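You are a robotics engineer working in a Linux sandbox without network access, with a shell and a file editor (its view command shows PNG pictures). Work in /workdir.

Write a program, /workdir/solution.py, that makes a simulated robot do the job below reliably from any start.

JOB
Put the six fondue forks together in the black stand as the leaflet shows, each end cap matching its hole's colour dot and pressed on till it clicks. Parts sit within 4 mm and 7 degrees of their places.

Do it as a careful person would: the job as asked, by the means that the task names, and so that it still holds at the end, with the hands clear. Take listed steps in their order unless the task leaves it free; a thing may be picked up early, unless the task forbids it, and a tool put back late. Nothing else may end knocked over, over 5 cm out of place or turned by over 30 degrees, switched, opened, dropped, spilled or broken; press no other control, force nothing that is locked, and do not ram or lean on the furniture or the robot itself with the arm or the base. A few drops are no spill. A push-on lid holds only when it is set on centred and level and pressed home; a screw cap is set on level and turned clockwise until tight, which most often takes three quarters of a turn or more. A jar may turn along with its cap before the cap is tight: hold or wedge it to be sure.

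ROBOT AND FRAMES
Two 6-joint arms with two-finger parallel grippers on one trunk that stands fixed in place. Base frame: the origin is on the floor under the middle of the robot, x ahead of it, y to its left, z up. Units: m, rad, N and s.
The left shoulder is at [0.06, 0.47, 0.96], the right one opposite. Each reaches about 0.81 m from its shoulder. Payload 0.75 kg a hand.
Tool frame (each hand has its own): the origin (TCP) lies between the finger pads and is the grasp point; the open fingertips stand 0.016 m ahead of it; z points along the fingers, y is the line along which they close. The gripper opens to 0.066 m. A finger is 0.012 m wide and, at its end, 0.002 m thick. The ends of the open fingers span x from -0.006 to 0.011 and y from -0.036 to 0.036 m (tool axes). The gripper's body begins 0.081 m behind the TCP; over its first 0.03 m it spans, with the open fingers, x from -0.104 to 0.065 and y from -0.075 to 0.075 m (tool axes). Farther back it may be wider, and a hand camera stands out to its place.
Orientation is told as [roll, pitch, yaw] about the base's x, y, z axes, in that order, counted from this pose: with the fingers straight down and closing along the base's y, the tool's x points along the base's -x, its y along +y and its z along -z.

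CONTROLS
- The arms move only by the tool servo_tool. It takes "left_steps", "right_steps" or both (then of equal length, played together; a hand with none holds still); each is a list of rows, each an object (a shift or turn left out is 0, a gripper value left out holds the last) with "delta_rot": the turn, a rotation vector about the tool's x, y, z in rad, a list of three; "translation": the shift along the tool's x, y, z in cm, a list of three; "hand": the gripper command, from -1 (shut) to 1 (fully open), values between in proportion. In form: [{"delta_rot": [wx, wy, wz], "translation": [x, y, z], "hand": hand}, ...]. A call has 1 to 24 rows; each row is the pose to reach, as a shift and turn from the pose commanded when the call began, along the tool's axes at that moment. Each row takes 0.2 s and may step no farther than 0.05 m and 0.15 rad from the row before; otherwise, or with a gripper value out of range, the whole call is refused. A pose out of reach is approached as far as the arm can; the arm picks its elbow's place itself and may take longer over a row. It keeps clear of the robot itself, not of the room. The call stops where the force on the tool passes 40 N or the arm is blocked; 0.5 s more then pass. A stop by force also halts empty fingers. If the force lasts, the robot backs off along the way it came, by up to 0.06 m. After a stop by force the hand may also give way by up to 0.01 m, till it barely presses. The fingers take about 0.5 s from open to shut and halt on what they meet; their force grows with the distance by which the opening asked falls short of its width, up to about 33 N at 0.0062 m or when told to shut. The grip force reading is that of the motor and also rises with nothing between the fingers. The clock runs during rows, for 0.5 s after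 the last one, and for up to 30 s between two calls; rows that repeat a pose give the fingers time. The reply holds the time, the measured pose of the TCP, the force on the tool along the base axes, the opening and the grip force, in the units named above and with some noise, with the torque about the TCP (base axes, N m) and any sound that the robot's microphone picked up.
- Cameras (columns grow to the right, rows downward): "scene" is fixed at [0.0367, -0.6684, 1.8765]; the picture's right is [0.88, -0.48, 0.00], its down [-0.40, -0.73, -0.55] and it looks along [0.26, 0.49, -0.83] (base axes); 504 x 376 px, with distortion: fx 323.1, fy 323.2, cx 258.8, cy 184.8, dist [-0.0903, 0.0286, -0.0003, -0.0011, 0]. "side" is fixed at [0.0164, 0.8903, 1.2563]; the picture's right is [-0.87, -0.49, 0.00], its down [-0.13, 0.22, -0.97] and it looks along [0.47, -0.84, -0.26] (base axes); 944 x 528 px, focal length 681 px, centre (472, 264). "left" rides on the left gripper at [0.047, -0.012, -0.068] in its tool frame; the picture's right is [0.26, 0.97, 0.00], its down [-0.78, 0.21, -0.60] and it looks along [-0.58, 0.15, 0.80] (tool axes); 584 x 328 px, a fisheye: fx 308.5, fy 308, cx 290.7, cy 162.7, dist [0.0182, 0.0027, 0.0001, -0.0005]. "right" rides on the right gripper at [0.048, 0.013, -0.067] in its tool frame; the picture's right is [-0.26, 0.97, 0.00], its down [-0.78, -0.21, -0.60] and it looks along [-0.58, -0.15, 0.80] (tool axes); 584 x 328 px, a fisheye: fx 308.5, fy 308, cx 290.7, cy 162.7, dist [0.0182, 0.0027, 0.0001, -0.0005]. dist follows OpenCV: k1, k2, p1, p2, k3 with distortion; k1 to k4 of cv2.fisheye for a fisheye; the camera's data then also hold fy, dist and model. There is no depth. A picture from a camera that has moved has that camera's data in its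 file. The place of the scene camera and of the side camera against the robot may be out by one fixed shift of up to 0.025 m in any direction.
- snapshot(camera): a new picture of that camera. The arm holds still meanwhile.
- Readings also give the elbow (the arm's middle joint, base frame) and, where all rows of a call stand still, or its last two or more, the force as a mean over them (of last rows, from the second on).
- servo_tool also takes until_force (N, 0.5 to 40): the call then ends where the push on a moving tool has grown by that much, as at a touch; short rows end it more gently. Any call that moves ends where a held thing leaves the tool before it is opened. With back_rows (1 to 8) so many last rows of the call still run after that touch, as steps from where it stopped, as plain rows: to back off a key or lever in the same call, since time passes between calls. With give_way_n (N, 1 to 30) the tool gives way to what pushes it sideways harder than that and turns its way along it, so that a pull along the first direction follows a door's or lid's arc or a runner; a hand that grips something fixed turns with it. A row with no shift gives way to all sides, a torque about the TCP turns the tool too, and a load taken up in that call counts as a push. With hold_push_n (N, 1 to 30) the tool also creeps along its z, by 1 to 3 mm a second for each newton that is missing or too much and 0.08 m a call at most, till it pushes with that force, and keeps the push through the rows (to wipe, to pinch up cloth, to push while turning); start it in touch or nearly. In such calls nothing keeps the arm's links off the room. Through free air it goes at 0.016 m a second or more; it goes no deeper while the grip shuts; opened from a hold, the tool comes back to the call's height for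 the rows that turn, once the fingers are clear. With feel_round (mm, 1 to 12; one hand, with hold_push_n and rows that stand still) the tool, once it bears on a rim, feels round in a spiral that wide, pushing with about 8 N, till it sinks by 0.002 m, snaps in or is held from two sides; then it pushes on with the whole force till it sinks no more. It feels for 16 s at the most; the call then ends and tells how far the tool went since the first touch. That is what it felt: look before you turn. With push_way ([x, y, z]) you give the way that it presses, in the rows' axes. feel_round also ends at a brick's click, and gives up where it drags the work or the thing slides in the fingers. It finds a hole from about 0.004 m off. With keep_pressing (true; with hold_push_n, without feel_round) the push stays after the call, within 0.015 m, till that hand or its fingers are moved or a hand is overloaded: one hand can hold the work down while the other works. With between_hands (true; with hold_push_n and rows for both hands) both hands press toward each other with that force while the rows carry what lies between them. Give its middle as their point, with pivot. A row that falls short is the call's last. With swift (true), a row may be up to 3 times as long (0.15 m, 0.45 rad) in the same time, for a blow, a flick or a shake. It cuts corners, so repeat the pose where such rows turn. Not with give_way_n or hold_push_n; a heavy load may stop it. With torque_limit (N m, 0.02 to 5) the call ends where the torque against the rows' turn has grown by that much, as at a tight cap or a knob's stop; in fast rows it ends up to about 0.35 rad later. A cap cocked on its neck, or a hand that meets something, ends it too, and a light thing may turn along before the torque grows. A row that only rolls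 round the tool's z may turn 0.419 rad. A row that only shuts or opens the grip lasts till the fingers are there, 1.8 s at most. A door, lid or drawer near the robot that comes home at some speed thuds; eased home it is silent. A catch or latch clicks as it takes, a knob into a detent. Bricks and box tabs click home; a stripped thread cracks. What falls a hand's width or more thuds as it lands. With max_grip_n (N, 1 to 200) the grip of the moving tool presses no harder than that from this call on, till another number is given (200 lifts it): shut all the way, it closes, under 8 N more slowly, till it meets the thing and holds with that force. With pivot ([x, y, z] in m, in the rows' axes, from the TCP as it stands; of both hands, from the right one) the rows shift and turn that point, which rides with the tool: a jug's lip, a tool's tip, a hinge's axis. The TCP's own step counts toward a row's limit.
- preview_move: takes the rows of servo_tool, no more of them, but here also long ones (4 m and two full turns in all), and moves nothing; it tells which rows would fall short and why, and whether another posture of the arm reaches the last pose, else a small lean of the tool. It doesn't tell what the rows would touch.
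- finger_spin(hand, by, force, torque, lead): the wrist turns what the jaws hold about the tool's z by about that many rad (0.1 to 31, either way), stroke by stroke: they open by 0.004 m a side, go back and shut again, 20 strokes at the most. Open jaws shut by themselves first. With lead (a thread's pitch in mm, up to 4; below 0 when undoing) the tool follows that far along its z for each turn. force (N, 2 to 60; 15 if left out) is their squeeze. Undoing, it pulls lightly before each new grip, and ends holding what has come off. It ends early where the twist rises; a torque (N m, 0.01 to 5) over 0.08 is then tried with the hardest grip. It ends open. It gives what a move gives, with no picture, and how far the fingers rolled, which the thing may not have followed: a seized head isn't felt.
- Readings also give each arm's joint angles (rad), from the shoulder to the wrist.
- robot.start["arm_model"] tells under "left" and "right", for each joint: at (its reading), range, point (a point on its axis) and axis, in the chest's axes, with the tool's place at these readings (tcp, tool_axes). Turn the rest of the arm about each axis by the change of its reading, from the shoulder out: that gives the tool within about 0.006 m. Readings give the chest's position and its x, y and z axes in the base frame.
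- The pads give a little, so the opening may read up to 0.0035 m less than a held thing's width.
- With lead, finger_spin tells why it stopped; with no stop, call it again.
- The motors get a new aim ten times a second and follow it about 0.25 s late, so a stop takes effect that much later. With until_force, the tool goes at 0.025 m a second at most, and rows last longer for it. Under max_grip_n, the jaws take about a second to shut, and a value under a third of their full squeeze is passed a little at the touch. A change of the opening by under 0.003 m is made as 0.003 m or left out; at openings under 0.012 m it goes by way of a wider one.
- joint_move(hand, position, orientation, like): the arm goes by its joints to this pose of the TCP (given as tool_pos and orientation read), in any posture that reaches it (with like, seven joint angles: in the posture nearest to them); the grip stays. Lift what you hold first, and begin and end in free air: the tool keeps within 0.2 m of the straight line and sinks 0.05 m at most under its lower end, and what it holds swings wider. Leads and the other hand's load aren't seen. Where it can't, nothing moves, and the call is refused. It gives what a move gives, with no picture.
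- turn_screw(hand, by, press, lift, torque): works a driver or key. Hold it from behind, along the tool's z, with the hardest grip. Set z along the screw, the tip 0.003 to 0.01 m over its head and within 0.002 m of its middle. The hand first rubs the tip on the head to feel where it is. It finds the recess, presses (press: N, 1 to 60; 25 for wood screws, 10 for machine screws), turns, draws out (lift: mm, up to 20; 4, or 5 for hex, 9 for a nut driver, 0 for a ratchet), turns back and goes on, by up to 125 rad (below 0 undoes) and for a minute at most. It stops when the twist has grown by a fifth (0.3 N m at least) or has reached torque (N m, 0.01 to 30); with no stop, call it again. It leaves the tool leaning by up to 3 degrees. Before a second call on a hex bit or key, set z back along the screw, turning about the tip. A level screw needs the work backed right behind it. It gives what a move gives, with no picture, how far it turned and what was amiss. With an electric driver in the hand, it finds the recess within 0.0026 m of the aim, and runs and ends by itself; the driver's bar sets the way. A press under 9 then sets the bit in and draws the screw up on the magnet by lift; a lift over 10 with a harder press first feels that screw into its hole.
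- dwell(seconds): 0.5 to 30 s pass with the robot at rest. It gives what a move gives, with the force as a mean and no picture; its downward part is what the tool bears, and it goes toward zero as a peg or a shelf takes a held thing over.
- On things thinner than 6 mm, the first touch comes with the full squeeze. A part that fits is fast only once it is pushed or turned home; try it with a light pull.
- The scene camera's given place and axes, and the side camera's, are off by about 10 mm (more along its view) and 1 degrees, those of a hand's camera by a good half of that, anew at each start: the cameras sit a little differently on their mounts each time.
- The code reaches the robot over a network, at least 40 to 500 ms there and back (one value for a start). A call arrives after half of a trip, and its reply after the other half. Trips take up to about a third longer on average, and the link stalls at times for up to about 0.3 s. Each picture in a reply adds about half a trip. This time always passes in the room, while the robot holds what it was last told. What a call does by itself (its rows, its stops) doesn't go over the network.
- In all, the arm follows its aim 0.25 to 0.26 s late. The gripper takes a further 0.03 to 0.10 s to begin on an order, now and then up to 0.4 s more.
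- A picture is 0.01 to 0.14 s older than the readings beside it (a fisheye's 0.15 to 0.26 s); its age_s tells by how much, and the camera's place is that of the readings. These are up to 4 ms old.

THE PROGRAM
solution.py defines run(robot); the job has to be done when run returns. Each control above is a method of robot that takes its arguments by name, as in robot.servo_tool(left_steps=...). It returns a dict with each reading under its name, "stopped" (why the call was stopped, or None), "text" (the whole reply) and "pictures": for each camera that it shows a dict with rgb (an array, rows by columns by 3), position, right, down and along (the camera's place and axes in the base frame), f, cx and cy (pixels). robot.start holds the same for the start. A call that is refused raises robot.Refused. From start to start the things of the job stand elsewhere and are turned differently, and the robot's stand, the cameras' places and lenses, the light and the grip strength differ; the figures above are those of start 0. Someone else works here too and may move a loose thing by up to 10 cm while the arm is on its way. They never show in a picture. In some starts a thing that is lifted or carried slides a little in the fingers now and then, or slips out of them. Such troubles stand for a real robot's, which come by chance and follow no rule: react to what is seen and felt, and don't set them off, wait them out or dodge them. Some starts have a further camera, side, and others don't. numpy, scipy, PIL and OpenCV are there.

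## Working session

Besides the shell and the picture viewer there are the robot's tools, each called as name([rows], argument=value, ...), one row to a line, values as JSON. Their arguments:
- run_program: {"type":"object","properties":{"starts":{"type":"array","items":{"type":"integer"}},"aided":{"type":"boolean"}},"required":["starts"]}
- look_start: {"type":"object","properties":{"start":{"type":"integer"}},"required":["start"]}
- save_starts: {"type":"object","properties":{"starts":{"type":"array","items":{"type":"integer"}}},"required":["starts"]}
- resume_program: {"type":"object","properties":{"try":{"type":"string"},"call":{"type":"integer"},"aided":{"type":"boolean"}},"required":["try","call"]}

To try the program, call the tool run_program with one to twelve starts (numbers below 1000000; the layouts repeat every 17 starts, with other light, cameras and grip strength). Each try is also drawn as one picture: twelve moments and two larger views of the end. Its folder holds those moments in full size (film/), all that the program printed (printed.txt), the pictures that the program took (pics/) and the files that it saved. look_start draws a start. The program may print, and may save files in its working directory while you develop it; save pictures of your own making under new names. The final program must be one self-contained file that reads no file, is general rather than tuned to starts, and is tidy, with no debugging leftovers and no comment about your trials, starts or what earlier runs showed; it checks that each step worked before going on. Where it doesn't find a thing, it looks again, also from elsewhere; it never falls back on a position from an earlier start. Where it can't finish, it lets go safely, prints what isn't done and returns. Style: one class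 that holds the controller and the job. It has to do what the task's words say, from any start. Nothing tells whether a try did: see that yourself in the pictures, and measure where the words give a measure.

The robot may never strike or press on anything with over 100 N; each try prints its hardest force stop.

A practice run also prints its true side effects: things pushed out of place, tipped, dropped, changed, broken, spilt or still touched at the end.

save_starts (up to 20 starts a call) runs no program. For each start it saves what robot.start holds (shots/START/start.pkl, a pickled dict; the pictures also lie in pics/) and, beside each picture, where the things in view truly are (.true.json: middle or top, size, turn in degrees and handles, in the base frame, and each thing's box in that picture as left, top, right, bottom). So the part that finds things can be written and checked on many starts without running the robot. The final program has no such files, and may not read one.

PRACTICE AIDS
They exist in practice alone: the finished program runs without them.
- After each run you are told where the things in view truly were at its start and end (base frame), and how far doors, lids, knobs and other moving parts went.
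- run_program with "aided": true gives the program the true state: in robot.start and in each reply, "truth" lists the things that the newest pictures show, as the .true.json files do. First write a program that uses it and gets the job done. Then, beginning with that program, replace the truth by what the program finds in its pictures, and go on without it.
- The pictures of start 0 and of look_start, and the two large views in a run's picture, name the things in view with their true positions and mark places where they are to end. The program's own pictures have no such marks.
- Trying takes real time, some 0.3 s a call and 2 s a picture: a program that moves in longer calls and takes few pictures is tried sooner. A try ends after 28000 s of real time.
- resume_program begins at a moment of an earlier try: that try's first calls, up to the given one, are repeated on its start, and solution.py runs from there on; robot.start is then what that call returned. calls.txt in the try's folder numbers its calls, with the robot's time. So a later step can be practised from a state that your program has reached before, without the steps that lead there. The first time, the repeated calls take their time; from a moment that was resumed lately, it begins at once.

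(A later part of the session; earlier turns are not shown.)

```bash
cd /workdir && cat src/c_vision.py src/d_motion.py
```

```text
# ---------------------------------------------------------------- pictures

def read_view(name, picture):
    """A fisheye picture with its lens and its edges."""
    tone = cv2.GaussianBlur(np.sqrt(picture["rgb"].astype(np.float32) + 4) * 16, (0, 0), 0.6)
    return Record(name=name, rgb=picture["rgb"], fields={}, own_hand=[], other_hand=[],
                  focal=np.array([picture["f"], picture["fy"]]), bend=np.r_[1, picture["dist"]],
                  centre=np.array([picture["cx"], picture["cy"]]),
                  size=np.array(tone.shape[1::-1]), free=np.ones(tone.shape[:2], np.uint8),
                  slopes=[cv2.Sobel(tone, cv2.CV_32F, *way) / 8 for way in ((1, 0), (0, 1))])


def project(view, points):
    local = (points - place(view.pose)) @ view.pose[:3, :3]
    aside = np.hypot(local[..., 0], local[..., 1]) + 1e-12
    angle = np.arctan2(aside, local[..., 2])
    radius = angle * np.polyval(view.bend[::-1], np.minimum(angle, 1.5) ** 2)
    return view.centre + view.focal * local[..., :2] * (radius / aside)[..., None]


def sample(image, pixels):
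    """Picture values at a two-dimensional array of pixel places; zero outside."""
    return cv2.remap(image, np.clip(pixels, -9, 9999).astype(np.float32), None, cv2.INTER_LINEAR)


def edge_field(view, blur):
    """Edge strength and doubled edge angle as one vector, so that clutter averages out."""
    if blur not in view.fields:
        gx, gy = view.slopes
        strength = np.sqrt((gx * gx + gy * gy).sum(2)) + 1e-3
        field = np.dstack([(gx * gx - gy * gy).sum(2), (2 * gx * gy).sum(2)])
        field *= (view.free / (strength * np.hypot(strength, 7)))[..., None]
        view.fields[blur] = cv2.GaussianBlur(field, (0, 0), blur) * max(1, blur ** 0.7)
    return view.fields[blur]


def edge_score(view, pixels, normals, blur):
    """From -1 to 1: whether an edge with the given normal runs through each pixel."""
    field = sample(edge_field(view, blur), pixels)
    x, y = normals[..., 0], normals[..., 1]
    return field[..., 0] * (x * x - y * y) + field[..., 1] * (2 * x * y)


def hidden(blockers, eye, points):
    """Which points the blockers hide from the eye."""
    result = np.zeros(len(points), bool)
    points = points + 1.2 * MM * unit(eye - points)
    for blocker in blockers:
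        back = inv(blocker.pose)
        start, end = carry(back, points), carry(back, eye)
        for planes in blocker.shape.hulls:
            depth = start @ planes[:, :3].T + planes[:, 3] + 0.1 * MM
            rate = (end - start) @ planes[:, :3].T + 1e-12
            enter = np.where(rate < 0, -depth / rate, 0).max(1)
            leave = np.where(rate > 0, -depth / rate, 1).min(1)
            result |= np.maximum(enter, 0) < np.minimum(leave, 1)
    return result


def outline_from(outline, pose, eye):
    """An outline's points and directions at one or many poses, and which face the eye."""
    point, tangent, face_a, face_b, radius = np.split(outline, (3, 6, 9, 12), 1)
    eye = carry(inv(pose), eye)[..., None, :]
    x, y = eye[..., :1], eye[..., 1:2]
    reach = np.hypot(x, y) + 1e-9
    point = point + (radius * (x * Y - y * X) + radius ** 2 * (x * X + y * Y) / reach) / reach
    ray = unit(eye - point)
    facing = (np.maximum((ray * face_a).sum(-1), (ray * face_b).sum(-1)) > 0.08) | ~face_a.any(1)
    return carry(pose, point), tangent @ np.swapaxes(pose[..., :3, :3], -1, -2), facing


def pixel_normals(view, points, tangents):
    pixels = project(view, points)
    return pixels, unit(project(view, points + 1e-4 * tangents) - pixels)[..., ::-1] * (1, -1)


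def trace(view, things, blockers, margin=-3):
    """The outline points of the things that a view should show."""
    outlines = [outline_from(thing.shape.outline, thing.pose, place(view.pose)) for thing in things]
    points, tangents, shown = (np.concatenate(column) for column in zip(*outlines))
    owners = np.repeat(np.arange(len(things)), [len(outline[0]) for outline in outlines])
    pixels, normals = pixel_normals(view, points, tangents)
    shown &= ((pixels > -margin) & (pixels < view.size - 1 + margin)).all(1)
    shown[shown] = ~hidden(blockers + view.other_hand, place(view.pose), points[shown])
    if margin < 0:
        shown[shown] = ~hidden(view.own_hand, ZERO, carry(inv(view.pose), points[shown]))
    return Record(points=points[shown], pixels=pixels[shown], normals=normals[shown],
                  owners=owners[shown])


def nearest_edges(view, seen, window):
    """How far along its normal an edge lies from each traced point, and whether one does."""
    steps = np.arange(-window - 1, window + 1.01, 0.25)
    pixels = seen.pixels[:, None] + seen.normals[:, None] * steps[:, None]
    slope = norm(sum(sample(image, pixels) * seen.normals[:, axis, None, None]
                     for axis, image in enumerate(view.slopes)), axis=2)
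    peaks = slope * (slope >= np.roll(slope, 1, 1)) * (slope > np.roll(slope, -1, 1))
    peaks *= abs(steps) <= window
    best = (np.minimum(peaks, 25) * np.exp(-0.5 * (steps / (0.6 * window)) ** 2)).argmax(1)
    weight = np.exp(-0.5 * ((steps - steps[best, None]) / 0.8) ** 2) * slope ** 3
    return (weight @ steps) / (weight.sum(1) + 1e-9), peaks[np.arange(len(best)), best] > 3.5


def freedom(members, origin, shift, turn):
    """Lets views or things move as one about a pose; shift (mm) and turn (degrees) are
    the expected sizes of that motion along and about the pose's axes."""
    sigma = np.r_[np.broadcast_to(shift, 3) * MM, np.broadcast_to(turn, 3) * DEG]
    return Record(members=members, origin=origin.copy(), sigma=sigma)


def sliding(things, shift, turn=0):
    """The freedom of things that stand on a level top."""
    return freedom(things, frame(place(things[0].pose)), (shift, shift, 0), (0, 0, turn))


def pixel_shifts(view, things, seen, freedoms):
    """How the traced pixels move with each of the freedoms' motions (n x 2 x 6 freedoms)."""
    rates = np.stack([project(view, seen.points + 1e-5 * axis) - seen.pixels
                      for axis in (X, Y, Z)], -1) / 1e-5
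    columns = []
    for free in freedoms:
        sign = np.array([thing in free.members for thing in things], float)[seen.owners]
        sign -= view in free.members
        if not sign.any():
            columns.append(np.zeros(rates.shape[:2] + (6,)))
            continue
        spin = np.cross((seen.points - place(free.origin))[:, None], rates)
        axes = free.origin[:3, :3]
        columns.append(np.dstack([rates @ axes, spin @ axes]) * free.sigma * sign[:, None, None])
    return np.dstack(columns)


def displace(freedoms, amounts):
    for free, amount in zip(freedoms, amounts.reshape(-1, 6)):
        motion = free.origin @ frame(*np.split(amount * free.sigma, 2)) @ inv(free.origin)
        for member in free.members:
            member.pose = motion @ member.pose


def search(views, things, freedoms, blockers, rng, draws=1500):
    """Moves the freedoms to where the outlines meet most edges, from far off."""
    traces = [(view, trace(view, things, blockers, 30)) for view in views]
    traces = [(view, seen, pixel_shifts(view, things, seen, freedoms))
              for view, seen in traces if len(seen.points)]
    if not traces:
        return
    rates = np.vstack([np.einsum("ni,nik->nk", seen.normals, shifts) for _, seen, shifts in traces])
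    stiffness = rates.T @ rates / len(rates)
    size = len(stiffness)
    pool = rng.normal(size=(draws, size)) * np.minimum(np.arange(draws), 1)[:, None]
    widest = np.clip(np.sqrt(np.trace(stiffness)) / 4, 1.5, 6)
    for blur in [blur for blur in (6, 6, 3, 3, 3, 1.5, 1.5, 1.5) if blur <= widest] + [0.7, 0.7]:
        score = -0.004 * (pool ** 2).sum(1)
        for view, seen, shifts in traces:
            pixels = seen.pixels + (pool @ shifts.reshape(-1, size).T).reshape(len(pool), -1, 2)
            score += edge_score(view, pixels, seen.normals, blur).sum(1) / len(rates)
        best = pool[np.argsort(-score)[:20]]
        step = np.linalg.cholesky(inv(stiffness / (0.8 * blur) ** 2 + 4 * np.eye(size)))
        pool = np.vstack([best, np.repeat(best, 25, 0) + rng.normal(size=(500, size)) @ step.T])
    displace(freedoms, best[0])


def fit(views, things, freedoms, blockers, windows=(3, 2, 1.5)):
    """Moves the freedoms till the outlines lie on the nearest edges; gives the covariance."""
    total = np.zeros(6 * len(freedoms))
    information = np.eye(len(total))
    for window in windows:
        rates, misses = [np.zeros((0, len(total)))], [[]]
        for view in views:
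            seen = trace(view, things, blockers)
            if len(seen.points):
                miss, found = nearest_edges(view, seen, window)
                shifts = pixel_shifts(view, things, seen, freedoms)
                rates.append(np.einsum("ni,nik->nk", seen.normals, shifts)[found])
                misses.append(miss[found])
        rates, misses, step = np.vstack(rates), np.concatenate(misses), 0 * total
        for scale in (window, window / 2, window / 3):
            weighted = rates.T / (1 + ((misses - rates @ step) / scale) ** 2)
            information = weighted @ rates + np.eye(len(total))
            step = np.linalg.solve(information, weighted @ misses - total)
        displace(freedoms, step)
        total += step
    sigma = np.concatenate([free.sigma for free in freedoms])
    return inv(information) * np.outer(sigma, sigma)


def agreement(views, things, blockers, least=12):
    """Mean edge score along the things' outlines; low where too little of them shows."""
    traces = [(view, trace(view, things, blockers)) for view in views]
    total = sum(edge_score(view, seen.pixels[None], seen.normals, 0.7).sum()
                for view, seen in traces if len(seen.points))
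    return total / max(least, sum(len(seen.points) for _, seen in traces))


def sweep(views, form, poses, blur):
    """How well the views show a shape at each of many poses."""
    outline = form.outline[::max(1, len(form.outline) // 45) | 1]
    scores = []
    for some in np.array_split(poses.reshape(-1, 4, 4), poses.size // 16000 + 1):
        total, count = np.zeros(len(some)), np.full(len(some), float(len(outline)))
        for view in views:
            probes = project(view, carry(some, outline[::len(outline) // 3, :3]))
            near = np.flatnonzero(sample(view.free, probes).any(1))
            if len(near):
                points, tangents, facing = outline_from(outline, some[near], place(view.pose))
                pixels, normals = pixel_normals(view, points, tangents)
                total[near] += (edge_score(view, pixels, normals, blur) * facing).sum(1)
                count[near] += (sample(view.free, pixels) * facing).sum(1)
        scores.append(total / count)
    return np.concatenate(scores).reshape(poses.shape[:-2])


def counter_grid(step, height=COUNTER_TOP):
    """Level points over the part of the counter that the arms reach."""
    x, y = np.meshgrid(np.arange(0.24, 0.68, step), np.arange(-0.56, 0.56, step), indexing="ij")
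    return np.dstack([x, y, np.full(x.shape, height)])


def peaks(score, count, width):
    """Indices of the highest local maxima of a score map."""
    score = score.astype(np.float32)
    tops = np.argwhere(score >= cv2.dilate(score, np.ones((width, width), np.uint8)))
    return [tuple(top) for top in tops[np.argsort(-score[tuple(tops.T)])[:count]]]


def lattice(score, step, spots, weights, count=1, scales=(1,)):
    """Poses on the counter, facing the robot, at which weighted spots (mm) gather most score."""
    pad = int(0.25 / step)
    padded, (rows, columns) = np.pad(score.astype(np.float32), pad), score.shape
    best, best_yaw = np.full(score.shape, -np.inf), np.zeros(score.shape)
    for yaw, scale in product(np.arange(-135, -44, 1.5) * DEG, scales):
        cells = np.rint(carry(turned(Z, yaw), spots * MM * scale / step)[:, :2]).astype(int) + pad
        total = sum(weight * padded[i:i + rows, j:j + columns] for (i, j), weight in zip(cells, weights))
        best_yaw[total > best] = yaw
        best = np.maximum(best, total)
    grid = counter_grid(step)
    return [frame(grid[top], best_yaw[top] * Z) for top in peaks(best, count, 11)]


def dot_rows(view):
    """Likely poses of the stand: where a dark bar bears a row of light dots."""
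    step = 3 * MM
    grid = counter_grid(step, COUNTER_TOP + STAND_DOTS[0, 2] * MM)
    light = cv2.GaussianBlur(view.rgb.max(2), (0, 0), 1.5) / np.float32(np.median(view.rgb.max(2)[view.free > 0]))
    dark = sample(np.clip(2.2 - 2.5 * light, 0, 1) * view.free, project(view, grid))
    gaps = np.r_[STAND_DOTS - 21 * X, STAND_DOTS[-1:] + 21 * X]
    spots = np.r_[STAND_DOTS, gaps, gaps + 18 * Y]
    return lattice(dark, step, spots, [-1] * 6 + [0.7] * 7 + [0.4] * 7, 5, np.arange(0.86, 1.17, 0.04))


# ---------------------------------------------------------------- the job

class ForkJob:
    """Controls both arms and assembles the forks. A step that fails raises RuntimeError."""

    def __init__(self, robot):
        self.robot = robot
        self.reading = robot.start
        self.rng = np.random.default_rng(0)
        self.serial = 0
        self.arms = {hand: self.new_arm(hand) for hand in HANDS}
        self.unexplored = self.new_thing("unexplored", UNEXPLORED, frame())
        self.things = [self.new_thing("kitchen", KITCHEN, frame()), self.unexplored]
        self.stand = self.board = self.rack = None
        self.forks = [[] for _ in STAND_HOLES]

    def new_name(self, kind):
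        self.serial += 1
        return f"{kind} {self.serial}"

    def new_thing(self, kind, form, pose):
        return Record(name=self.new_name(kind), kind=kind, shape=form, pose=pose)

    def add(self, kind, form, pose):
        self.things.append(self.new_thing(kind, form, pose))
        return self.things[-1]

    def new_arm(self, hand):
        """offset: true less read joint angles; aim: the commanded joint angles;
        lead: how far the aim must be ahead to move each joint backward and forward."""
        picture = self.robot.start["pictures"][hand]
        axes = Rotation.from_matrix(np.c_[picture["right"], picture["down"], picture["along"]])
        pose = self.read_pose(hand)
        return Record(name=hand, offset=np.zeros(6), aim=joints_for(hand, pose), synced=False,
                      lead=np.outer((-1, 1), JOINT_FRICTION), held=None, in_hand=None, lens=None,
                      mount=inv(pose) @ frame(picture["position"], axes.as_rotvec()))

    # ------------------------------------------------------------ readings

    def read_pose(self, hand):
        turn = Rotation.from_euler("xyz", self.reading[hand + "_orientation"])
        return frame(self.reading[hand + "_tool_pos"], turn.as_rotvec()) @ FINGERS_DOWN

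    def joints(self, hand):
        return joints_for(hand, self.read_pose(hand)) + self.arms[hand].offset

    def tool(self, hand):
        return tool_pose(hand, self.joints(hand))

    def opening(self, hand):
        return self.reading[hand + "_gripper_width"]

    def take_reply(self, reply):
        self.reading = reply
        for hand, arm in self.arms.items():
            if arm.held:
                arm.held.pose = self.tool(hand) @ arm.in_hand
        if reply["stopped"]:
            for hand, arm in self.arms.items():
                arm.synced = False
            raise RuntimeError(f"a move was stopped: {reply['stopped']}")

    # ------------------------------------------------------------ commands

    def aim_for(self, hand, joints, way):
        """The command that brings the soft joints to these angles, each moving in its way."""
        arm = self.arms[hand]
        lead = arm.lead.mean(0) + way * (arm.lead[1] - arm.lead[0]) / 2
        return joints - arm.offset + sag(hand, joints) + lead

    def jump(self, hand, aim):
        """A short absolute move; it is finer than rows and makes the commanded pose known."""
        arm, pose = self.arms[hand], tool_pose(hand, aim)
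        turn = Rotation.from_matrix((pose @ FINGERS_DOWN)[:3, :3])
        like = np.insert(aim * READING_SIGN[hand], 2, 0)
        try:
            reply = self.robot.joint_move(hand=hand, position=place(pose).tolist(), like=like.tolist(),
                                          orientation=turn.as_euler("xyz").tolist())
        except self.robot.Refused:
            return self.steer(hand, [aim], 0.01)
        arm.aim, arm.synced = aim, True
        self.take_reply(reply)

    def steer(self, hand, aims, pace, rest=0):
        """Rows through the aims, at most a pace (m) apart."""
        arm, path = self.arms[hand], []
        for start, end in zip([arm.aim] + list(aims), aims):
            poses = tool_pose(hand, np.linspace(start, end, 9))
            steps = np.array([twist(step) for step in inv(poses[:-1]) @ poses[1:]])
            longest = max(norm(steps[:, :3], axis=1).max(), 0.33 * norm(steps[:, 3:], axis=1).max())
            path += list(np.linspace(start, end, int(8 * longest / pace) + 2)[1:])
        path += path[-1:] * rest
        for first in range(0, len(path), 24):
            some = np.array(path[first:first + 24])
            steps = map(twist, inv(tool_pose(hand, arm.aim)) @ tool_pose(hand, some))
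            rows = [{"translation": (100 * step[:3]).tolist(), "delta_rot": step[3:].tolist()}
                    for step in steps]
            self.reading = self.robot.servo_tool(**{hand + "_steps": rows})
            arm.aim = joints_for(hand, self.read_pose(hand)) if self.reading["stopped"] else some[-1]
            self.take_reply(self.reading)

    def follow(self, hand, path, pace, rest=0):
        """Moves along true joint angles, with friction and sag allowed for."""
        if not self.arms[hand].synced:
            self.jump(hand, self.aim_for(hand, self.joints(hand), 0))
        aims = []
        for start, end in zip([self.joints(hand)] + list(path), path):
            way = np.tanh((end - start) / (0.02 * abs(end - start).max() + 1e-4))
            aims += [self.aim_for(hand, start + share * (end - start), way) for share in (0.25, 1)]
        self.steer(hand, aims, pace, rest)

    def glide(self, hand, goal, pace):
        """Moves the tool along a straight line."""
        start = self.tool(hand)
        step = twist(inv(start) @ goal)
        shares = np.linspace(0, 1, int(norm(step[:3]) / 0.02) + 2)[1:, None]
        path = joints_for(hand, start @ frame(shares * step[:3], shares * step[3:]))
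        self.follow(hand, path, pace, rest=1)

    def settle(self, hand, goal, point, tolerance):
        """Trims the joints till a point of the tool is within tolerance of its place at the goal.
        Height counts less than sideways offset."""
        arm, weight = self.arms[hand], np.array([1, 1, 0.4, 0.04, 0.04, 0.01])
        for _ in range(7):
            joints = self.joints(hand)
            tool = tool_pose(hand, joints)
            miss = weight * np.r_[carry(goal, point) - carry(tool, point), twist(goal @ inv(tool))[3:]]
            if norm(miss) < tolerance:
                break
            axes = [pose[:3, :3] @ axis for pose, (axis, _) in zip(links(hand, joints), CHAIN)]
            rates = np.c_[levers(hand, joints, carry(tool, point)), axes] * weight
            step = np.linalg.solve(rates @ rates.T + 0.015 ** 2 * np.eye(6), rates @ miss)
            way = np.sign(step) * (abs(step) * norm(rates, axis=1) > tolerance / 3)
            self.jump(hand, self.aim_for(hand, joints + step * abs(way), way))
            short = np.clip(joints + step - self.joints(hand), -0.006, 0.006)
            arm.lead += 0.6 * short * np.array([way < 0, way > 0])

    def set_opening(self, hand, width):
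        rows = [{"hand": 2 * width / FULL_OPENING - 1}] * 4
        self.take_reply(self.robot.servo_tool(**{hand + "_steps": rows}))

    # ------------------------------------------------------------ room to move

    def hand_things(self, hand, tool):
        """Both fingers and the gripper's body for a pose of the tool."""
        half = self.opening(hand) / 2
        fingers = [tool @ frame(side * half * Y) @ np.diag([1, side, 1, 1]) for side in (1, -1)]
        return [self.new_thing("finger", FINGER, pose) for pose in fingers] + [
            self.new_thing("gripper", GRIPPER, tool)]

    def balls(self, hand, joints, opening, loaded=True):
        """Centres and radii of the balls that cover an arm and what it holds."""
        arm, poses = self.arms[hand], links(hand, joints)
        finger = FINGER_BALLS + np.r_[opening / 2 * Y, 0]
        balls = np.r_[finger, finger * (1, -1, 1, 1), GRIPPER_BALLS]
        if arm.held and loaded:
            load = [(0, 0, z, radius) for _, _, middle, radius, _, half, _ in arm.held.shape.prisms
                    for z in np.arange(middle - half, middle + half, 8 * MM) + min(half, 4 * MM)]
            load = np.array(load)
            balls = np.r_[balls, np.c_[carry(arm.in_hand, load[:, :3]), load[:, 3]]]
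        centres = [carry(poses[-1], balls[:, :3]), carry(poses[2], FOREARM_BALLS[:, :3])]
        return np.concatenate(centres, -2), np.r_[balls[:, 3], FOREARM_BALLS[:, 3]]

    def room(self, hand, joints, opening, ignore=(), other_at=(), loaded=True):
        """For rows of joint angles: the least distance of the arm from everything else,
        the other arm included at the given joint angles."""
        centres, radii = self.balls(hand, joints, opening, loaded)
        least = np.full(len(joints), 0.1)
        for thing in self.things:
            if thing not in ignore and thing is not self.arms[hand].held:
                least = np.minimum(least, (distance_to(thing, centres) - radii).min(1))
        for other_joints in other_at:
            others = self.balls(OTHER[hand], other_joints, self.opening(OTHER[hand]))
            for centre, radius in list(zip(*others))[::2]:
                gap = norm(centres - centre, axis=2) - radii - radius
                least = np.minimum(least, gap.min(1) - 0.015)
        return least

    def joint_margin(self, hand, joints):
        """How far (rad) the joints keep from their limits and from a stretched arm or wrist."""
        read = joints - self.arms[hand].offset
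        return np.minimum(read - JOINT_LOW, JOINT_HIGH - read).min(-1)

    def route(self, hand, goal, attempts=150):
        """Joint angles to pass on a clear way to the goal, or None."""
        start, arm = self.joints(hand), self.arms[hand]

        def room(joints):
            return self.room(hand, joints, self.opening(hand), other_at=[self.joints(OTHER[hand])])

        def clear(a, b):
            path = np.linspace(a, b, int(abs(b - a).max() / 0.025) + 3)
            along = np.minimum(*(norm(place(tool_pose(hand, path)) - place(tool_pose(hand, end)), axis=1)
                                 * 0.25 + slack for end, slack in zip((start, goal), slacks)))
            wanted = np.minimum(along, 0.02)
            return (room(path[::5]) > wanted[::5]).all() and (room(path) > wanted).all()

        def aside(joints, spread):
            shift = spread * (self.rng.normal(size=3) * (0.05, 0.06, 0.06) + (-0.04, 0, 0.08))
            moved = joints_for(hand, frame(shift) @ tool_pose(hand, joints))
            moved[3:] = joints[3:] + spread * self.rng.normal(size=3) * 0.1
            return np.clip(moved, JOINT_LOW + arm.offset + 0.05, JOINT_HIGH + arm.offset)

        slacks = room(np.array([start, goal])) - 2 * MM
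        if clear(start, goal):
            return [goal]
        from_start, to_goal = [start], [goal]
        for attempt in range(attempts):
            for end, found, others in ((start, from_start, to_goal), (goal, to_goal, from_start)):
                via = aside(end, min(0.5 + attempt / 20, 1.6))
                if clear(end, via):
                    found.append(via)
                    for partner in others[:1] + others[1:][-2:]:
                        if clear(via, partner):
                            pair = (via, partner) if end is start else (partner, via)
                            return [stop for stop in pair if stop is not start and stop is not goal] + [goal]
        return None

    def travel(self, hand, goal, path=None):
        """Moves through free air to true joint angles."""
        path = path or self.route(hand, goal)
        if path is None:
            raise RuntimeError(f"the {hand} arm finds no clear way")
        self.follow(hand, path, 0.025 if self.arms[hand].held else 0.04)
        if norm(place(self.tool(hand)) - place(tool_pose(hand, goal))) > 10 * MM:
            self.jump(hand, self.aim_for(hand, goal, 0))

    def park(self, hand):
        goal = joints_for(hand, frame((0.27, SHOULDER[hand][1], 1.27), 145 * DEG * Y))
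        if abs(self.joints(hand) - goal).max() > 0.1:
            self.travel(hand, goal)
```

```bash
cd /workdir && cat src/e_looking.py src/f_survey.py
```

```text
    # ------------------------------------------------------------ looking

    def snap(self, hand):
        """A picture from a hand at rest, placed by the calibrated joint readings."""
        self.take_reply(self.robot.dwell(seconds=1.0))
        arm = self.arms[hand]
        view = read_view(self.new_name("view"), self.robot.snapshot(camera=hand)["pictures"][hand])
        view.hand, view.read = hand, self.joints(hand) - arm.offset
        if arm.lens is None:
            self.calibrate_mount(view)
        view.pose = self.tool(hand) @ arm.mount
        view.own_hand = self.hand_things(hand, inv(arm.mount))
        view.other_hand = self.hand_things(OTHER[hand], self.tool(OTHER[hand]))
        self.mask_fingers(view)
        if self.opening(hand) > 0.06:
            arm.lens = Record(focal=view.focal, bend=view.bend, centre=view.centre, pose=arm.mount,
                              free=cv2.erode(view.free, np.ones((25, 25), np.uint8), borderValue=0))
        return view

    def calibrate_mount(self, view):
        """Finds where the camera sits on its hand from the fingers in its picture."""
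        arm, fingers = self.arms[view.hand], self.hand_things(view.hand, frame())[:2]
        tries = []
        for _ in range(3):
            view.pose = arm.mount
            for shift, turn in ((5, 0.6), (1.5, 0.3)):
                search([view], fingers, [freedom([view], view.pose, shift, turn)], [], self.rng, 5000)
            fit([view], fingers, [freedom([view], view.pose, 3, 0.4)], [])
            tries.append((agreement([view], fingers, []), view.pose))
        view.finger_quality, arm.mount = max(tries, key=lambda pair: pair[0])

    @staticmethod
    def mask_fingers(view):
        """Marks the pixels that the hand's own fingers cover."""
        pixels = np.dstack(np.meshgrid(*(np.arange(0, size, 4) for size in view.size))) + 1.5
        plane = (pixels.reshape(-1, 2) - view.centre) / view.focal
        angle = norm(plane, axis=1, keepdims=True)
        rays = np.c_[unit(plane) * np.sin(angle), np.cos(angle)]
        covered = hidden(view.own_hand, ZERO, 0.2 * rays)
        covered = cv2.dilate(covered.reshape(pixels.shape[:2]).astype(np.uint8), np.ones((2, 2), np.uint8))
        view.free = 1 - cv2.resize(covered, tuple(view.size), interpolation=cv2.INTER_NEAREST)
        view.fields.clear()

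    def look(self, hand, targets, distances, prefer, other_at=(), ignore=()):
        """Moves a hand to the most preferred pose that shows all targets, and takes a picture.
        prefer rates rows of joint angles and camera places."""
        arm, rng, count = self.arms[hand], self.rng, 12000
        targets, other_at = np.atleast_2d(targets), [self.joints(OTHER[hand]), *other_at]
        if self.opening(hand) < 0.06:
            self.set_opening(hand, FULL_OPENING)
        yaw, tilt, roll = rng.uniform((-100, -5, -60), (100, 100, 60), (count, 3)).T * DEG
        tools = turned(Z, yaw) @ turned(Y, np.pi / 2 + tilt) @ turned(Z, roll)
        rays = unit(rng.uniform((-0.35, -0.45, 1), (0.35, 0.25, 1), (count, 3)))
        aimed = carry(arm.mount, rays * rng.uniform(*distances, (count, 1)))
        tools = frame(targets.mean(0)) @ tools @ frame(-aimed)
        joints = joints_for(hand, tools)
        shown = sample(arm.lens.free, project(arm.lens, carry(inv(tools), targets))).all(1)
        usable = shown & (self.joint_margin(hand, joints) > 0.08)
        joints, eyes = joints[usable], place(tools[usable] @ arm.mount)
        order = np.argsort(-prefer(joints, eyes))
        blockers = [thing for thing in self.things if thing not in ignore]
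        blockers += self.hand_things(OTHER[hand], self.tool(OTHER[hand]))
        failures = 0
        for some in np.array_split(order, len(order) // 100 + 1):
            for index in some[self.room(hand, joints[some], FULL_OPENING, other_at=other_at) > 0.02]:
                if failures < 6 and not hidden(blockers, eyes[index], targets).any():
                    path = self.route(hand, joints[index], 25)
                    if path:
                        self.travel(hand, joints[index], path)
                        return self.snap(hand)
                    failures += 1
        return None

    # ------------------------------------------------------------ calibration

    def register(self, view, shift, turn):
        """Measures a view's pose against the stand; gives whether the stand shows clearly."""
        marks = self.landmarks()
        for share in (1, 0.25):
            search([view], marks, [freedom([view], view.pose, share * shift, share * turn)],
                   self.things, self.rng)
        return self.refine(view)

    def landmarks(self):
        return [thing for thing in self.things if thing.kind in ("stand", "board", "rack", "handle")]

    def refine(self, view):
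        spread = fit([view], self.landmarks(), [freedom([view], view.pose, 10, 2)], self.things)
        floor = np.diag(np.repeat([0.5 * MM, 0.06 * DEG], 3) ** 2)
        view.weight = np.linalg.cholesky(inv(spread + floor)).T
        view.to_stand = inv(view.pose) @ self.stand.pose
        view.quality = agreement([view], self.landmarks(), self.things, 200)
        return view.quality > 0.3

    def calibrate(self, views):
        """Fits the joint offsets of both arms and the stand's pose to registered views."""
        def stand_pose(values):
            return frame((*values[12:14], COUNTER_TOP), values[14] * Z)

        def cameras(values, hand):
            reads = np.array([view.read for view in views if view.hand == hand]).reshape(-1, 6)
            offset = values[:12].reshape(2, 6)[HANDS.index(hand)]
            return tool_pose(hand, reads + offset) @ self.arms[hand].mount

        def misses(values):
            poses = inv(stand_pose(values)) @ np.concatenate([cameras(values, hand) for hand in HANDS])
            return np.concatenate([view.weight @ twist(view.to_stand @ pose) for view, pose in zip(views, poses)]
                                  + [values[:12] / (2.5 * DEG)])

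        views = sorted(views, key=lambda view: view.hand)
        start = np.r_[self.arms["left"].offset, self.arms["right"].offset, twist(self.stand.pose)[[0, 1, 5]]]
        values = least_squares(misses, start, loss="soft_l1", f_scale=2, x_scale=0.01).x
        self.arms["left"].offset, self.arms["right"].offset = values[:12].reshape(2, 6)
        motion = stand_pose(values) @ inv(self.stand.pose)
        for thing in self.things[2:]:
            thing.pose = motion @ thing.pose
        for view in views:
            view.pose = self.stand.pose @ inv(view.to_stand)

    def find_stand(self, hand):
        """Looks over the counter from above till the stand shows; gives that view."""
        side = np.sign(SHOULDER[hand][1])
        for y, yaw, tilt in ((0.12, -15, 62), (0.2, -35, 62), (0.02, -10, 55), (0.25, 0, 65)):
            pose = frame((0.34, side * y, 1.29), side * yaw * DEG * Z) @ turned(Y, (90 + tilt) * DEG)
            self.travel(hand, joints_for(hand, pose))
            view = self.snap(hand)
            self.stand = self.stand or self.add("stand", STAND, frame())
            known, guess, best = self.stand.pose, view.pose, None
            for self.stand.pose in dot_rows(view):
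                view.pose = guess
                if self.register(view, 12, 2) and (best is None or view.quality > best.quality):
                    best = Record(**vars(view))
            if best:
                self.stand.pose = guess @ best.to_stand
                return best
            self.stand.pose = known
        raise RuntimeError("the stand was not found")

    def stand_views(self, hand, views, count, distances):
        """Adds views of the stand from postures unlike the earlier ones, calibrating with each."""
        def unlike(joints, eyes):
            earlier = np.array([view.read for view in views if view.hand == hand])
            apart = norm((joints[:, None] - earlier) * (2, 2, 1.5, 1, 1, 0.7), axis=2).min(1)
            rays = unit(eyes - targets.mean(0)) @ self.stand.pose[:3, :3]
            return apart - 5 * np.maximum(0, 0.45 + rays[:, 1]) - 5 * np.maximum(0, 0.2 - rays[:, 2])

        for _ in range(count):
            targets = carry(self.stand.pose, np.r_[STAND_DOTS[[0, 2, 3, 5]] + 2 * Z, [60 * Z]] * MM)
            view = self.look(hand, targets, distances, unlike)
            rough = sum(earlier.hand == hand for earlier in views) < 3
            if view and self.register(view, *((12, 2.5) if rough else (5, 0.8))):
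                views.append(view)
                self.calibrate(views)

    # ------------------------------------------------------------ finding things

    def overlook(self, hand, spots, distances):
        """Views of the counter round the given spots, steeply from above."""
        views = []
        for spot in spots:
            def steep(joints, eyes):
                return -abs(unit(eyes - spot)[:, 2] - 0.8) - 0.1 * abs(joints - self.joints(hand)).max(1)

            patch = spot + distances[0] * np.array([-0.2 * X, 0.2 * X, -0.25 * Y, 0.25 * Y])
            views.append(self.look(hand, patch, distances, steep, ignore=self.things))
        return [view for view in views if view]

    def find_holder(self, views, name, form, kind, spots):
        """Finds a holder by the pattern of the parts on it, and adds them all."""
        step = 4 * MM
        grid = counter_grid(step, COUNTER_TOP + spots[0, 2] * MM)
        score = sweep(views, PARTS[kind].shape, frame(grid), 1.5)
        tries = []
        for pose in lattice(score, step, spots, np.ones(len(spots)), 3):
            group = [self.new_thing(name, form, pose)]
            group += [self.new_thing(kind, PARTS[kind].shape, pose @ frame(spot * MM)) for spot in spots]
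            search(views, group, [sliding(group, 4, 2)], self.things + group, self.rng, 500)
            fit(views, group, [sliding(group, 4, 2)], self.things + group)
            tries.append((agreement(views, group, self.things + group, 300), group))
        quality, group = max(tries, key=lambda pair: pair[0])
        if quality < 0.2:
            return None
        self.things += group
        return group[0]

    def find_leaflet(self, views):
        """Finds the leaning leaflet, which the arms must keep clear of."""
        grid = counter_grid(10 * MM)[:32].reshape(-1, 1, 3)
        poses = (frame(grid, np.outer(np.arange(-115, -60, 6) * DEG, Z)) @ turned(X, LEAFLET_LEAN)).reshape(-1, 4, 4)
        tries = []
        for index in np.argsort(-sweep(views, LEAFLET, poses, 3))[:8]:
            leaflet = self.new_thing("leaflet", LEAFLET, poses[index])
            search(views, [leaflet], [sliding([leaflet], 8, 4)], self.things, self.rng, 300)
            tries.append((agreement(views, [leaflet], self.things, 100), leaflet))
        quality, leaflet = max(tries, key=lambda pair: pair[0])
        leaflet.quality = quality
        if quality < 0.25:
            return None
        self.things.append(leaflet)
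        return leaflet

    def adjust(self, views):
        """Fits views and things to one another, then calibrates the arms on the result."""
        groups = [[holder] + self.loose(kind) for holder, kind in ((self.board, "handle"), (self.rack, "stem"))]
        freedoms = [freedom([view], view.pose, 4, 0.6) for view in views]
        freedoms += [sliding(group, 4, 1) for group in groups]
        fit(views, [self.stand] + sum(groups, []), freedoms, self.things)
        self.calibrate([view for view in views if self.refine(view)])

    def survey(self):
        """Calibrates both arms and finds the stand, the holders with their parts and the leaflet."""
        views, wide, leaflet = [], [], None
        for hand in HANDS:
            self.park(hand)
        for hand in HANDS:
            views.append(self.find_stand(hand))
            self.calibrate(views)
            self.stand_views(hand, views, 3, (0.28, 0.42))
            self.park(hand)
        for x, ys in ((0.4, (0.3, 0.08)), (0.46, (0.38, 0.18)), (0.35, (0.22, 0))):
            for hand in HANDS:
                side = np.sign(SHOULDER[hand][1])
                wide += self.overlook(hand, [np.array([x, side * y, 0.97]) for y in ys], (0.33, 0.42))
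                self.park(hand)
            for view in wide:
                guess = view.pose
                if not self.register(view, 4, 0.6):
                    view.pose = guess
            self.board = self.board or self.find_holder(views + wide, "board", BOARD, "handle", BOARD_SPOTS)
            self.rack = self.rack or self.find_holder(views + wide, "rack", RACK, "stem", RACK_HOLES)
            leaflet = leaflet or self.find_leaflet(views[::2] + wide)
            if self.board and self.rack and leaflet:
                break
        if not (self.board and self.rack):
            raise RuntimeError("the stems and handles were not found")
        self.unexplored.shape = CAP_LEVEL
        views += [view for view in wide if self.register(view, 3, 0.5)]
        self.adjust(views)
        for hand in HANDS:
            self.stand_views(hand, views, 3, (0.2, 0.3))
            self.park(hand)
        self.adjust(views)
        return views

    def loose(self, kind):
        placed = sum(self.forks, [])
        return [thing for thing in self.things if thing.kind == kind and thing not in placed]
```

```bash
cd /workdir && cat src/g_work.py devjob.py solution.py dv.py ed.py dvtools.py rec.py
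```

```text
    # ------------------------------------------------------------ planning

    def seat(self, kind, hole):
        """Where a part of this kind ends in a hole's fork."""
        if kind == "stem":
            return self.stand.pose @ frame(STAND_HOLES[hole] * MM)
        return self.forks[hole][0].pose @ frame(PARTS[kind].seat * Z)

    def ease(self, hand, kind, pose, rise, part=None):
        """For each grasp of a part at a pose: above zero if the hand can come, grip, rise
        and leave, and the higher the more room and reach it has to spare."""
        tools = pose @ grasps(kind)
        spare = np.ones(tools.shape[:2])
        for back, up in ((0, 0), (0, rise), (STAND_OFF, 0), (STAND_OFF / 2, 0), (0, rise / 2), (0, rise / 5)):
            good = spare > 0
            joints = joints_for(hand, frame(up * Z) @ tools[good] @ frame(-back * Z))
            value = self.joint_margin(hand, joints) / 0.2
            room = self.room(hand, joints[value > 0], PARTS[kind].width + FINGER_PLAY, [part], loaded=False)
            value[value > 0] = np.minimum(value[value > 0], (room - 1.5 * MM) / (7 * MM))
            spare[good] = np.minimum(spare[good], value)
        neighbours = (np.roll(spare, 1, 1).clip(0) + np.roll(spare, -1, 1).clip(0)) / 2
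        return np.where(spare > 0, 0.9 * spare + 0.1 * neighbours, 0)

    def best_move(self, kind, parts, goal, eases):
        """The easiest way for one hand to bring one of the parts to a goal, or None."""
        moves = []
        for part, hand in product(parts, HANDS):
            if eases[hand].any():
                taking = self.ease(hand, kind, part.pose, PARTS[kind].lift, part)
                both = np.minimum(taking.max(1), eases[hand].max(1)) + 0.02 * (
                    taking.mean(1) + eases[hand].mean(1)) * taking.any(1) * eases[hand].any(1)
                row = both.argmax()
                moves.append(Record(ease=both[row], hand=hand, part=part, goal=goal,
                                    take=grasps(kind)[row, taking[row].argmax()],
                                    put=grasps(kind)[row, eases[hand][row].argmax()]))
        return max((move for move in moves if move.ease > 0), key=lambda move: move.ease, default=None)

    def plan(self, kind):
        """The next move for a kind of part; the hole that is hardest to reach comes first."""
        layer, rise = list(PARTS).index(kind), PARTS[kind].depth + HOVER
        holes = [hole for hole, fork in enumerate(self.forks) if len(fork) == layer]
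        eases = {hole: {hand: self.ease(hand, kind, self.seat(kind, hole), rise, *self.forks[hole][-1:])
                        for hand in HANDS} for hole in holes}
        for hole in sorted(holes, key=lambda hole: sum(ease.sum() for ease in eases[hole].values())):
            parts = [part for part in self.loose(kind) if getattr(part, "hole", hole) == hole]
            move = self.best_move(kind, parts, hole, eases[hole])
            if move:
                return move
        raise RuntimeError(f"no {kind} can be brought to its place")

    # ------------------------------------------------------------ taking a part

    def spot(self, view, part, shift):
        """Corrects a resting part's pose by a close view; gives whether it is there."""
        before = view.pose
        near = [thing for thing in self.landmarks() if thing is not part]
        camera = freedom([view], view.pose, 1.5, 0.2)
        search([view], near, [camera], self.things, self.rng, 500)
        search([view], [part], [sliding([part], shift)], self.things, self.rng, 500)
        fit([view], near + [part], [camera, sliding([part], shift)], self.things)
        part.quality = agreement([view], [part], self.things)
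        view.correction = before @ inv(view.pose)
        return part.quality > 0.3

    def take(self, move):
        """Grips a part and lifts it clear."""
        hand, part, kind = move.hand, move.part, PARTS[move.part.kind]
        arm = self.arms[hand]
        self.park(OTHER[hand])
        self.set_opening(hand, kind.width + FINGER_PLAY)
        stand_off = part.pose @ move.take @ frame(-STAND_OFF * Z)
        self.travel(hand, joints_for(hand, stand_off))
        self.settle(hand, stand_off, PAD, 2 * MM)
        view = self.snap(hand)
        if not self.spot(view, part, 3):
            raise RuntimeError(f"a {part.kind} is not where it was")
        pose = view.correction @ part.pose
        self.glide(hand, pose @ move.take, 10 * MM)
        self.settle(hand, pose @ move.take, PAD, 0.7 * MM)
        self.jump(hand, self.aim_for(hand, self.joints(hand), 0))
        self.set_opening(hand, 0)
        arm.held, arm.in_hand = part, inv(move.take)
        self.glide(hand, frame(kind.lift * Z) @ self.tool(hand), 8 * MM)

    # ------------------------------------------------------------ fitting a part

    def over_seat(self, hand, tool, seat, height):
        """The tool pose nearest to the given one with the held part in line above its seat."""
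        part = tool @ self.arms[hand].in_hand
        return about(place(part), swing(part[:3, 2], seat[:3, 2]), carry(seat, height * Z) - place(part)) @ tool

    def watch(self, hand, hole):
        """Two views of the held part and its place, from the other hand and well apart."""
        part = self.arms[hand].held
        kind, seat = PARTS[part.kind], self.seat(part.kind, hole)
        mouth = carry(seat, (kind.depth + kind.end) * Z)
        targets = np.array([mouth - 15 * MM * Z * (part.kind != "stem") + 2 * MM * Z,
                            carry(part.pose, kind.end * Z), carry(part.pose, kind.middle / 2 * Z)])
        path = [joints_for(hand, self.over_seat(hand, self.tool(hand), seat, share * kind.depth))
                for share in (0, 0.5)]
        eyes, views = [carry(self.tool(hand), -0.1 * Z)], []

        def across(joints, candidates):
            rays = unit(candidates - mouth)
            apart = abs(np.cross(unit(rays * (1, 1, 0)), unit((eyes[-1] - mouth) * (1, 1, 0)))[:, 2])
            return apart - 2 * norm(candidates - mouth, axis=1) - abs(rays[:, 2] - 0.35)

        for _ in range(2):
            view = self.look(OTHER[hand], targets, (0.15, 0.36), across, path, [part] + self.forks[hole])
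            if view:
                views.append(view)
                eyes.append(place(view.pose))
        if not views:
            raise RuntimeError("the other hand cannot see the place")
        return views

    def measure(self, hand, hole, views, slack):
        """Measures the held part against its place in the other hand's views and a view of its own."""
        arm, part, own = self.arms[hand], self.arms[hand].held, self.snap(hand)
        group = [self.stand] + sum(self.forks, [])
        grip = self.tool(hand) @ frame(PAD)
        cameras = [freedom([view], view.pose, 1.5, 0.2) for view in views]
        for view, camera in zip(views, cameras):
            search([view], group, [camera], self.things, self.rng, 500)
        freedoms = [freedom([part], grip, slack * np.array([3, 0.7, 3]), slack * np.array([1, 3, 1])),
                    freedom([part, own], grip, 2 * slack, 0.3 * slack)]
        search(views + [own], [part], freedoms, self.things, self.rng, 3000)
        if self.forks[hole]:
            lean = freedom(self.forks[hole], self.forks[hole][0].pose, (0.4, 0.4, 0.2), (slack, slack, 0))
            search(views, self.forks[hole], [lean], self.things, self.rng, 500)
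            freedoms.append(lean)
        fit(views + [own], group + [part], freedoms + cameras, self.things)
        arm.in_hand = inv(self.tool(hand)) @ part.pose
        part.quality = agreement(views + [own], [part], self.things)
        return own

    def offset_from(self, hand, seat):
        """The held part's leading end, told from where it is when seated."""
        part = self.arms[hand].held
        end = PARTS[part.kind].end * Z
        return carry(inv(seat) @ part.pose, end) - end

    def align(self, hand, hole):
        """Brings the held part's end right over its place."""
        arm, kind = self.arms[hand], self.arms[hand].held.kind
        views = self.watch(hand, hole)
        self.measure(hand, hole, views, 1)
        for _ in range(3):
            seat = self.seat(kind, hole)
            goal = self.over_seat(hand, self.tool(hand), seat, PARTS[kind].depth + 4 * MM)
            self.settle(hand, goal, carry(arm.in_hand, PARTS[kind].end * Z), 0.4 * MM)
            self.measure(hand, hole, [self.snap(OTHER[hand])], 0.2)
            if norm(self.offset_from(hand, self.seat(kind, hole))[:2]) < 0.6 * MM:
                return

    def lower(self, hand, seat, height, pace):
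        """Lowers the held part along its seat's axis; gives the height at which it ends."""
        self.glide(hand, self.over_seat(hand, self.tool(hand), seat, height), pace)
        return self.offset_from(hand, seat)[2]

    def release(self, hand):
        """Lets go and draws the fingers back."""
        arm, part = self.arms[hand], self.arms[hand].held
        self.steer(hand, [self.aim_for(hand, self.joints(hand), 0)], 5 * MM, rest=1)
        arm.held = None
        self.set_opening(hand, PARTS[part.kind].width + FINGER_PLAY)
        self.glide(hand, self.tool(hand) @ frame(-STAND_OFF * Z), 10 * MM)

    def put(self, move):
        """Fits the held part into or onto its place."""
        hand, part, hole, kind = move.hand, move.part, move.goal, PARTS[move.part.kind]
        seat = self.seat(part.kind, hole)
        self.travel(hand, joints_for(hand, frame((kind.depth + HOVER) * Z) @ seat @ move.put))
        for _ in range(3):
            self.align(hand, hole)
            seat = self.seat(part.kind, hole)
            if self.lower(hand, seat, kind.depth - 12 * MM, 3 * MM) < kind.depth - 6 * MM:
                break
            self.lower(hand, seat, kind.depth + 8 * MM, 5 * MM)
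        else:
            raise RuntimeError(f"a {part.kind} does not go onto its place")
        if part.kind != "cap":
            self.lower(hand, seat, 25 * MM, 8 * MM)
            self.lower(hand, seat, -5 * MM, 4 * MM)
        self.release(hand)
        part.pose = seat
        self.forks[hole].append(part)

import sys,time,pickle,copy
from job import *
import job as J
from dvtools import *
from rec import *
def strip(v):
    v=copy.copy(v); v.fields={}; v.slopes=None; return v
class Dev(ForkJob):
    k=0
    def log(s,*a):
        print(*a,file=s.lf,flush=True)
    def __init__(s,robot):
        cv2.setNumThreads(1); s.t0=time.time(); s.lf=open('log.txt','w'); super().__init__(Rec(robot))
    def dump(s,name,**kw):
        d={k:v for k,v in vars(s).items() if k not in('robot','lf','snap')}
        def st(x): return [st(y) for y in x] if isinstance(x,list) else strip(x) if hasattr(x,'slopes') else x
        pickle.dump((d,{k:st(v) for k,v in kw.items()}),open(name+'.pkl','wb'))
    def stamp(s): return '[%d c%d %ds/%ds]'%(s.k,s.robot.n,s.robot.wait,time.time()-s.t0)
    def truth_err(s,thing):
        T=s.robot.truth
        if not T: return ''
        nm={'stem':'fork stem','handle':'fork handle','cap':'end cap'}[thing.kind]; S=[t for t in T if t['name']=='fork stand']
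        if S: s.ts=frame((*S[0]['centre'][:2],.9),S[0]['yaw']*DEG*Z)
        c=carry(s.ts@inv(s.stand.pose)@thing.pose,PARTS[thing.kind].middle*Z); C=[t for t in T if t['name']==nm]
        if not C: return ''
        t=min(C,key=lambda t:norm(c-t['centre'])); return 'true-est %s tilt %s'%(((t['centre']-c)*1000).round(1),t['tilt']) if norm(c-t['centre'])<.03 else ''
    def survey(s):
        views=super().survey(); T=[t for t in s.things if len(t.shape.outline)]
        sheet('survey.jpg',[overlay(v,T,s.things,1,text='%.2f'%v.quality) for v in views],3); s.dump('survey',views=views)
        s.log(s.stamp(),'survey',[round(float(v.quality),2) for v in views],[(t.kind,round(float(t.quality),2)) for t in s.things if hasattr(t,'quality')])
        for h,a in s.arms.items(): s.log(h,a.offset/DEG,[round(float(v.finger_quality),2) for v in views if v.hand==h and hasattr(v,'finger_quality')])
        S=[t for t in s.robot.start.get('truth',[]) if t['name']=='fork stand']
        if S: s.ts=frame((*S[0]['centre'][:2],.9),S[0]['yaw']*DEG*Z)
        return views
    def plan(s,kind):
        m=super().plan(kind); g=m.take
        s.log(s.stamp(),'PLAN',kind,m.hand,m.part.name,(place(m.part.pose)*1000).round(),'->',m.goal if np.ndim(m.goal)==0 else place(m.goal),'ease %.2f tilt %.0f h %.0f'%(m.ease,np.arcsin(-g[2,2])/DEG,carry(g,PAD)[2]*1000)); return m
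    def spot(s,view,part,shift):
        s.k+=1; s.dump('%03d_spot'%s.k,view=view,part=part,shift=shift); p=place(part.pose).copy()
        r=super().spot(view,part,shift)
        s.log(s.stamp(),' spot q %.2f moved'%part.quality,(place(part.pose)-p)*1000,'cam',(carry(view.correction,p)-p)*1000,s.truth_err(part))
        sheet('%03d_spot.jpg'%s.k,[overlay(view,[t for t in s.things if len(t.shape.outline)],s.things,2)],1); return r
    def settle(s,hand,goal,point,tol):
        n=s.robot.n; e0=(carry(s.tool(hand),point)-carry(goal,point))*1000; super().settle(hand,goal,point,tol)
        s.log('    settle',e0.round(1),'->',((carry(s.tool(hand),point)-carry(goal,point))*1000).round(1),'ang %.2f'%(norm(twist(goal@inv(s.tool(hand)))[3:])/DEG),'n',s.robot.n-n)
    def set_opening(s,hand,w):
        super().set_opening(hand,w)
        if w==0: s.log('    grip %.1f mm %.0f N'%(s.opening(hand)*1000,s.reading[hand+'_gripper_force']))
    def measure(s,hand,hole,views,slack):
        s.k+=1; arm=s.arms[hand]; part=arm.held; before=s.offset_from(hand,s.seat(part.kind,hole)); snap=s.snap
        def snap2(h):
            v=snap(h); s.dump('%03d_meas'%s.k,hand=hand,hole=hole,views=views,own=v,slack=slack); return v
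        s.snap=snap2
        try: own=super().measure(hand,hole,views,slack)
        finally: del s.snap
        seat=s.seat(part.kind,hole); K=PARTS[part.kind]; mouth=carry(seat,(K.depth+K.end)*Z); V=views+[own]
        s.log(s.stamp(),' meas q',np.array([agreement([v],[part],s.things) for v in V]),'off',(before*1000).round(1),'->',(s.offset_from(hand,seat)*1000).round(1),'tilt %.1f seat %.1f'%(np.arccos(part.pose[2,2])/DEG,np.arccos(min(1,seat[2,2]))/DEG),
              'eyes',[(int(norm(place(v.pose)-mouth)*1000),int(np.arctan2(*(mouth-place(v.pose))[1::-1])/DEG),int(np.arcsin(unit(place(v.pose)-mouth)[2])/DEG)) for v in V],s.truth_err(part))
        T=[t for t in s.things if len(t.shape.outline)]
        sheet('%03d_meas.jpg'%s.k,[overlay(v,T,s.things,3,carry(part.pose,(K.end+K.middle)/2*Z) if v is not own else carry(s.tool(hand),PAD),(100,110)) for v in V],3); return own
    def lower(s,hand,seat,height,pace):
        r=super().lower(hand,seat,height,pace); s.log('    lower to %.0f:'%(height*1000),(s.offset_from(hand,seat)*1000).round(1),'F',s.reading[hand+'_wrist_force'],'w %.1f'%(s.opening(hand)*1000)); return r
    def take_reply(s,reply):
        extra=[k for k in reply if not k.startswith(('left','right','chest')) and k not in('time_s','stopped','text','pictures','truth')]
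        if extra or reply['stopped']: s.log('    !!',reply['stopped'],{k:reply[k] for k in extra})
        super().take_reply(reply)
import sys; sys.path.insert(0,'/workdir')
import os; os.environ['OMP_NUM_THREADS']='1'; os.environ['OPENBLAS_NUM_THREADS']='1'
from devjob import *
import traceback
def run(robot):
    job=Dev(robot)
    try:
        job.survey()
        for kind in ('stem','stem','stem'):
            move=job.plan(kind); job.take(move); job.put(move)
    except Exception: print(traceback.format_exc()[-600:])
    print(job.stamp())
import os
os.environ['OMP_NUM_THREADS']='1'; os.environ['OPENBLAS_NUM_THREADS']='1'
import glob,pickle,sys,time
open('/workdir/job.py','w').write(''.join(open(f).read() for f in sorted(glob.glob('/workdir/src/*.py'))))
from job import *
from dvtools import *
def sub(f,old,new,end=None):
    p='/workdir/src/'+f if '/' not in f else f
    if not p.endswith('.py'):
        import glob; p=glob.glob(p+'*.py')[0]
    s=open(p).read()
    assert s.count(old)==1,(f,s.count(old),old[:60])
    i=s.index(old); j=i+len(old) if end is None else s.index(end,i+len(old))
    open(p,'w').write(s[:i]+new+s[j:])
import numpy as np, cv2
import job as J
np.set_printoptions(precision=2,suppress=True,linewidth=190)
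def overlay(view,things,blockers,sc=2,centre=None,half=(100,70),text=''):
    seen=J.trace(view,things,blockers); rgb=view.rgb; o=np.zeros(2)
    if centre is not None:
        c=J.project(view,centre); o=np.clip(np.round(c-half),0,view.size-2*np.array(half)).astype(int); rgb=rgb[o[1]:o[1]+2*half[1],o[0]:o[0]+2*half[0]]
    im=cv2.resize(rgb,None,fx=sc,fy=sc,interpolation=cv2.INTER_CUBIC)
    for p in seen.pixels: cv2.circle(im,tuple(((p-o+.5)*sc-.5).round().astype(int).tolist()),1,(255,0,255),-1 if sc>2 else 0)
    cv2.putText(im,text,(4,14),cv2.FONT_HERSHEY_SIMPLEX,.5,(0,255,0),1)
    return im
def sheet(f,ims,cols=2):
    h=max(i.shape[0] for i in ims); w=max(i.shape[1] for i in ims); W=np.zeros((h*((len(ims)+cols-1)//cols),w*cols,3),np.uint8)
    for k,i in enumerate(ims): W[h*(k//cols):h*(k//cols)+i.shape[0],w*(k%cols):w*(k%cols)+i.shape[1]]=i
    cv2.imwrite(f,W[...,::-1])
def picpose(pic):
    T=np.eye(4); u,s,vt=np.linalg.svd(np.array([pic['right'],pic['down'],pic['along']]).T); T[:3,:3]=u@vt; T[:3,3]=pic['position']; return T
def readpose(h,r):
    return J.frame(r[h+'_tool_pos'],J.Rotation.from_euler('xyz',r[h+'_orientation']).as_rotvec())@J.FINGERS_DOWN
def revive(views):
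    for v in views:
        v.slopes=J.read_view('',dict(rgb=v.rgb,f=1,fy=1,dist=[0]*4,cx=0,cy=0)).slopes; v.fields={}
    return views
import pickle,time
class Rec:
    """Dev wrapper: logs every call."""
    def __init__(s,robot):
        s.r=robot; s.start=robot.start; s.Refused=robot.Refused; s.f=open('calls.pkl','wb'); pickle.dump(('start',{},robot.start),s.f); s.n=0; s.truth=robot.start.get('truth'); s.wait=0
    def __getattr__(s,name):
        def call(**kw):
            t=time.time()
            try: r=getattr(s.r,name)(**kw)
            except s.Refused as e:
                pickle.dump((name,kw,str(e)),s.f); print('   refused',name,str(e)[:90]); raise
            s.wait+=time.time()-t; s.n+=1; pickle.dump((name,kw,r),s.f); s.f.flush()
            if r.get('truth'): s.truth=r['truth']
            return r
        return call
def calls(run):
    f=open(run+'/calls.pkl','rb'); out=[]
    while True:
        try: out.append(pickle.load(f))
        except EOFError: return out
```

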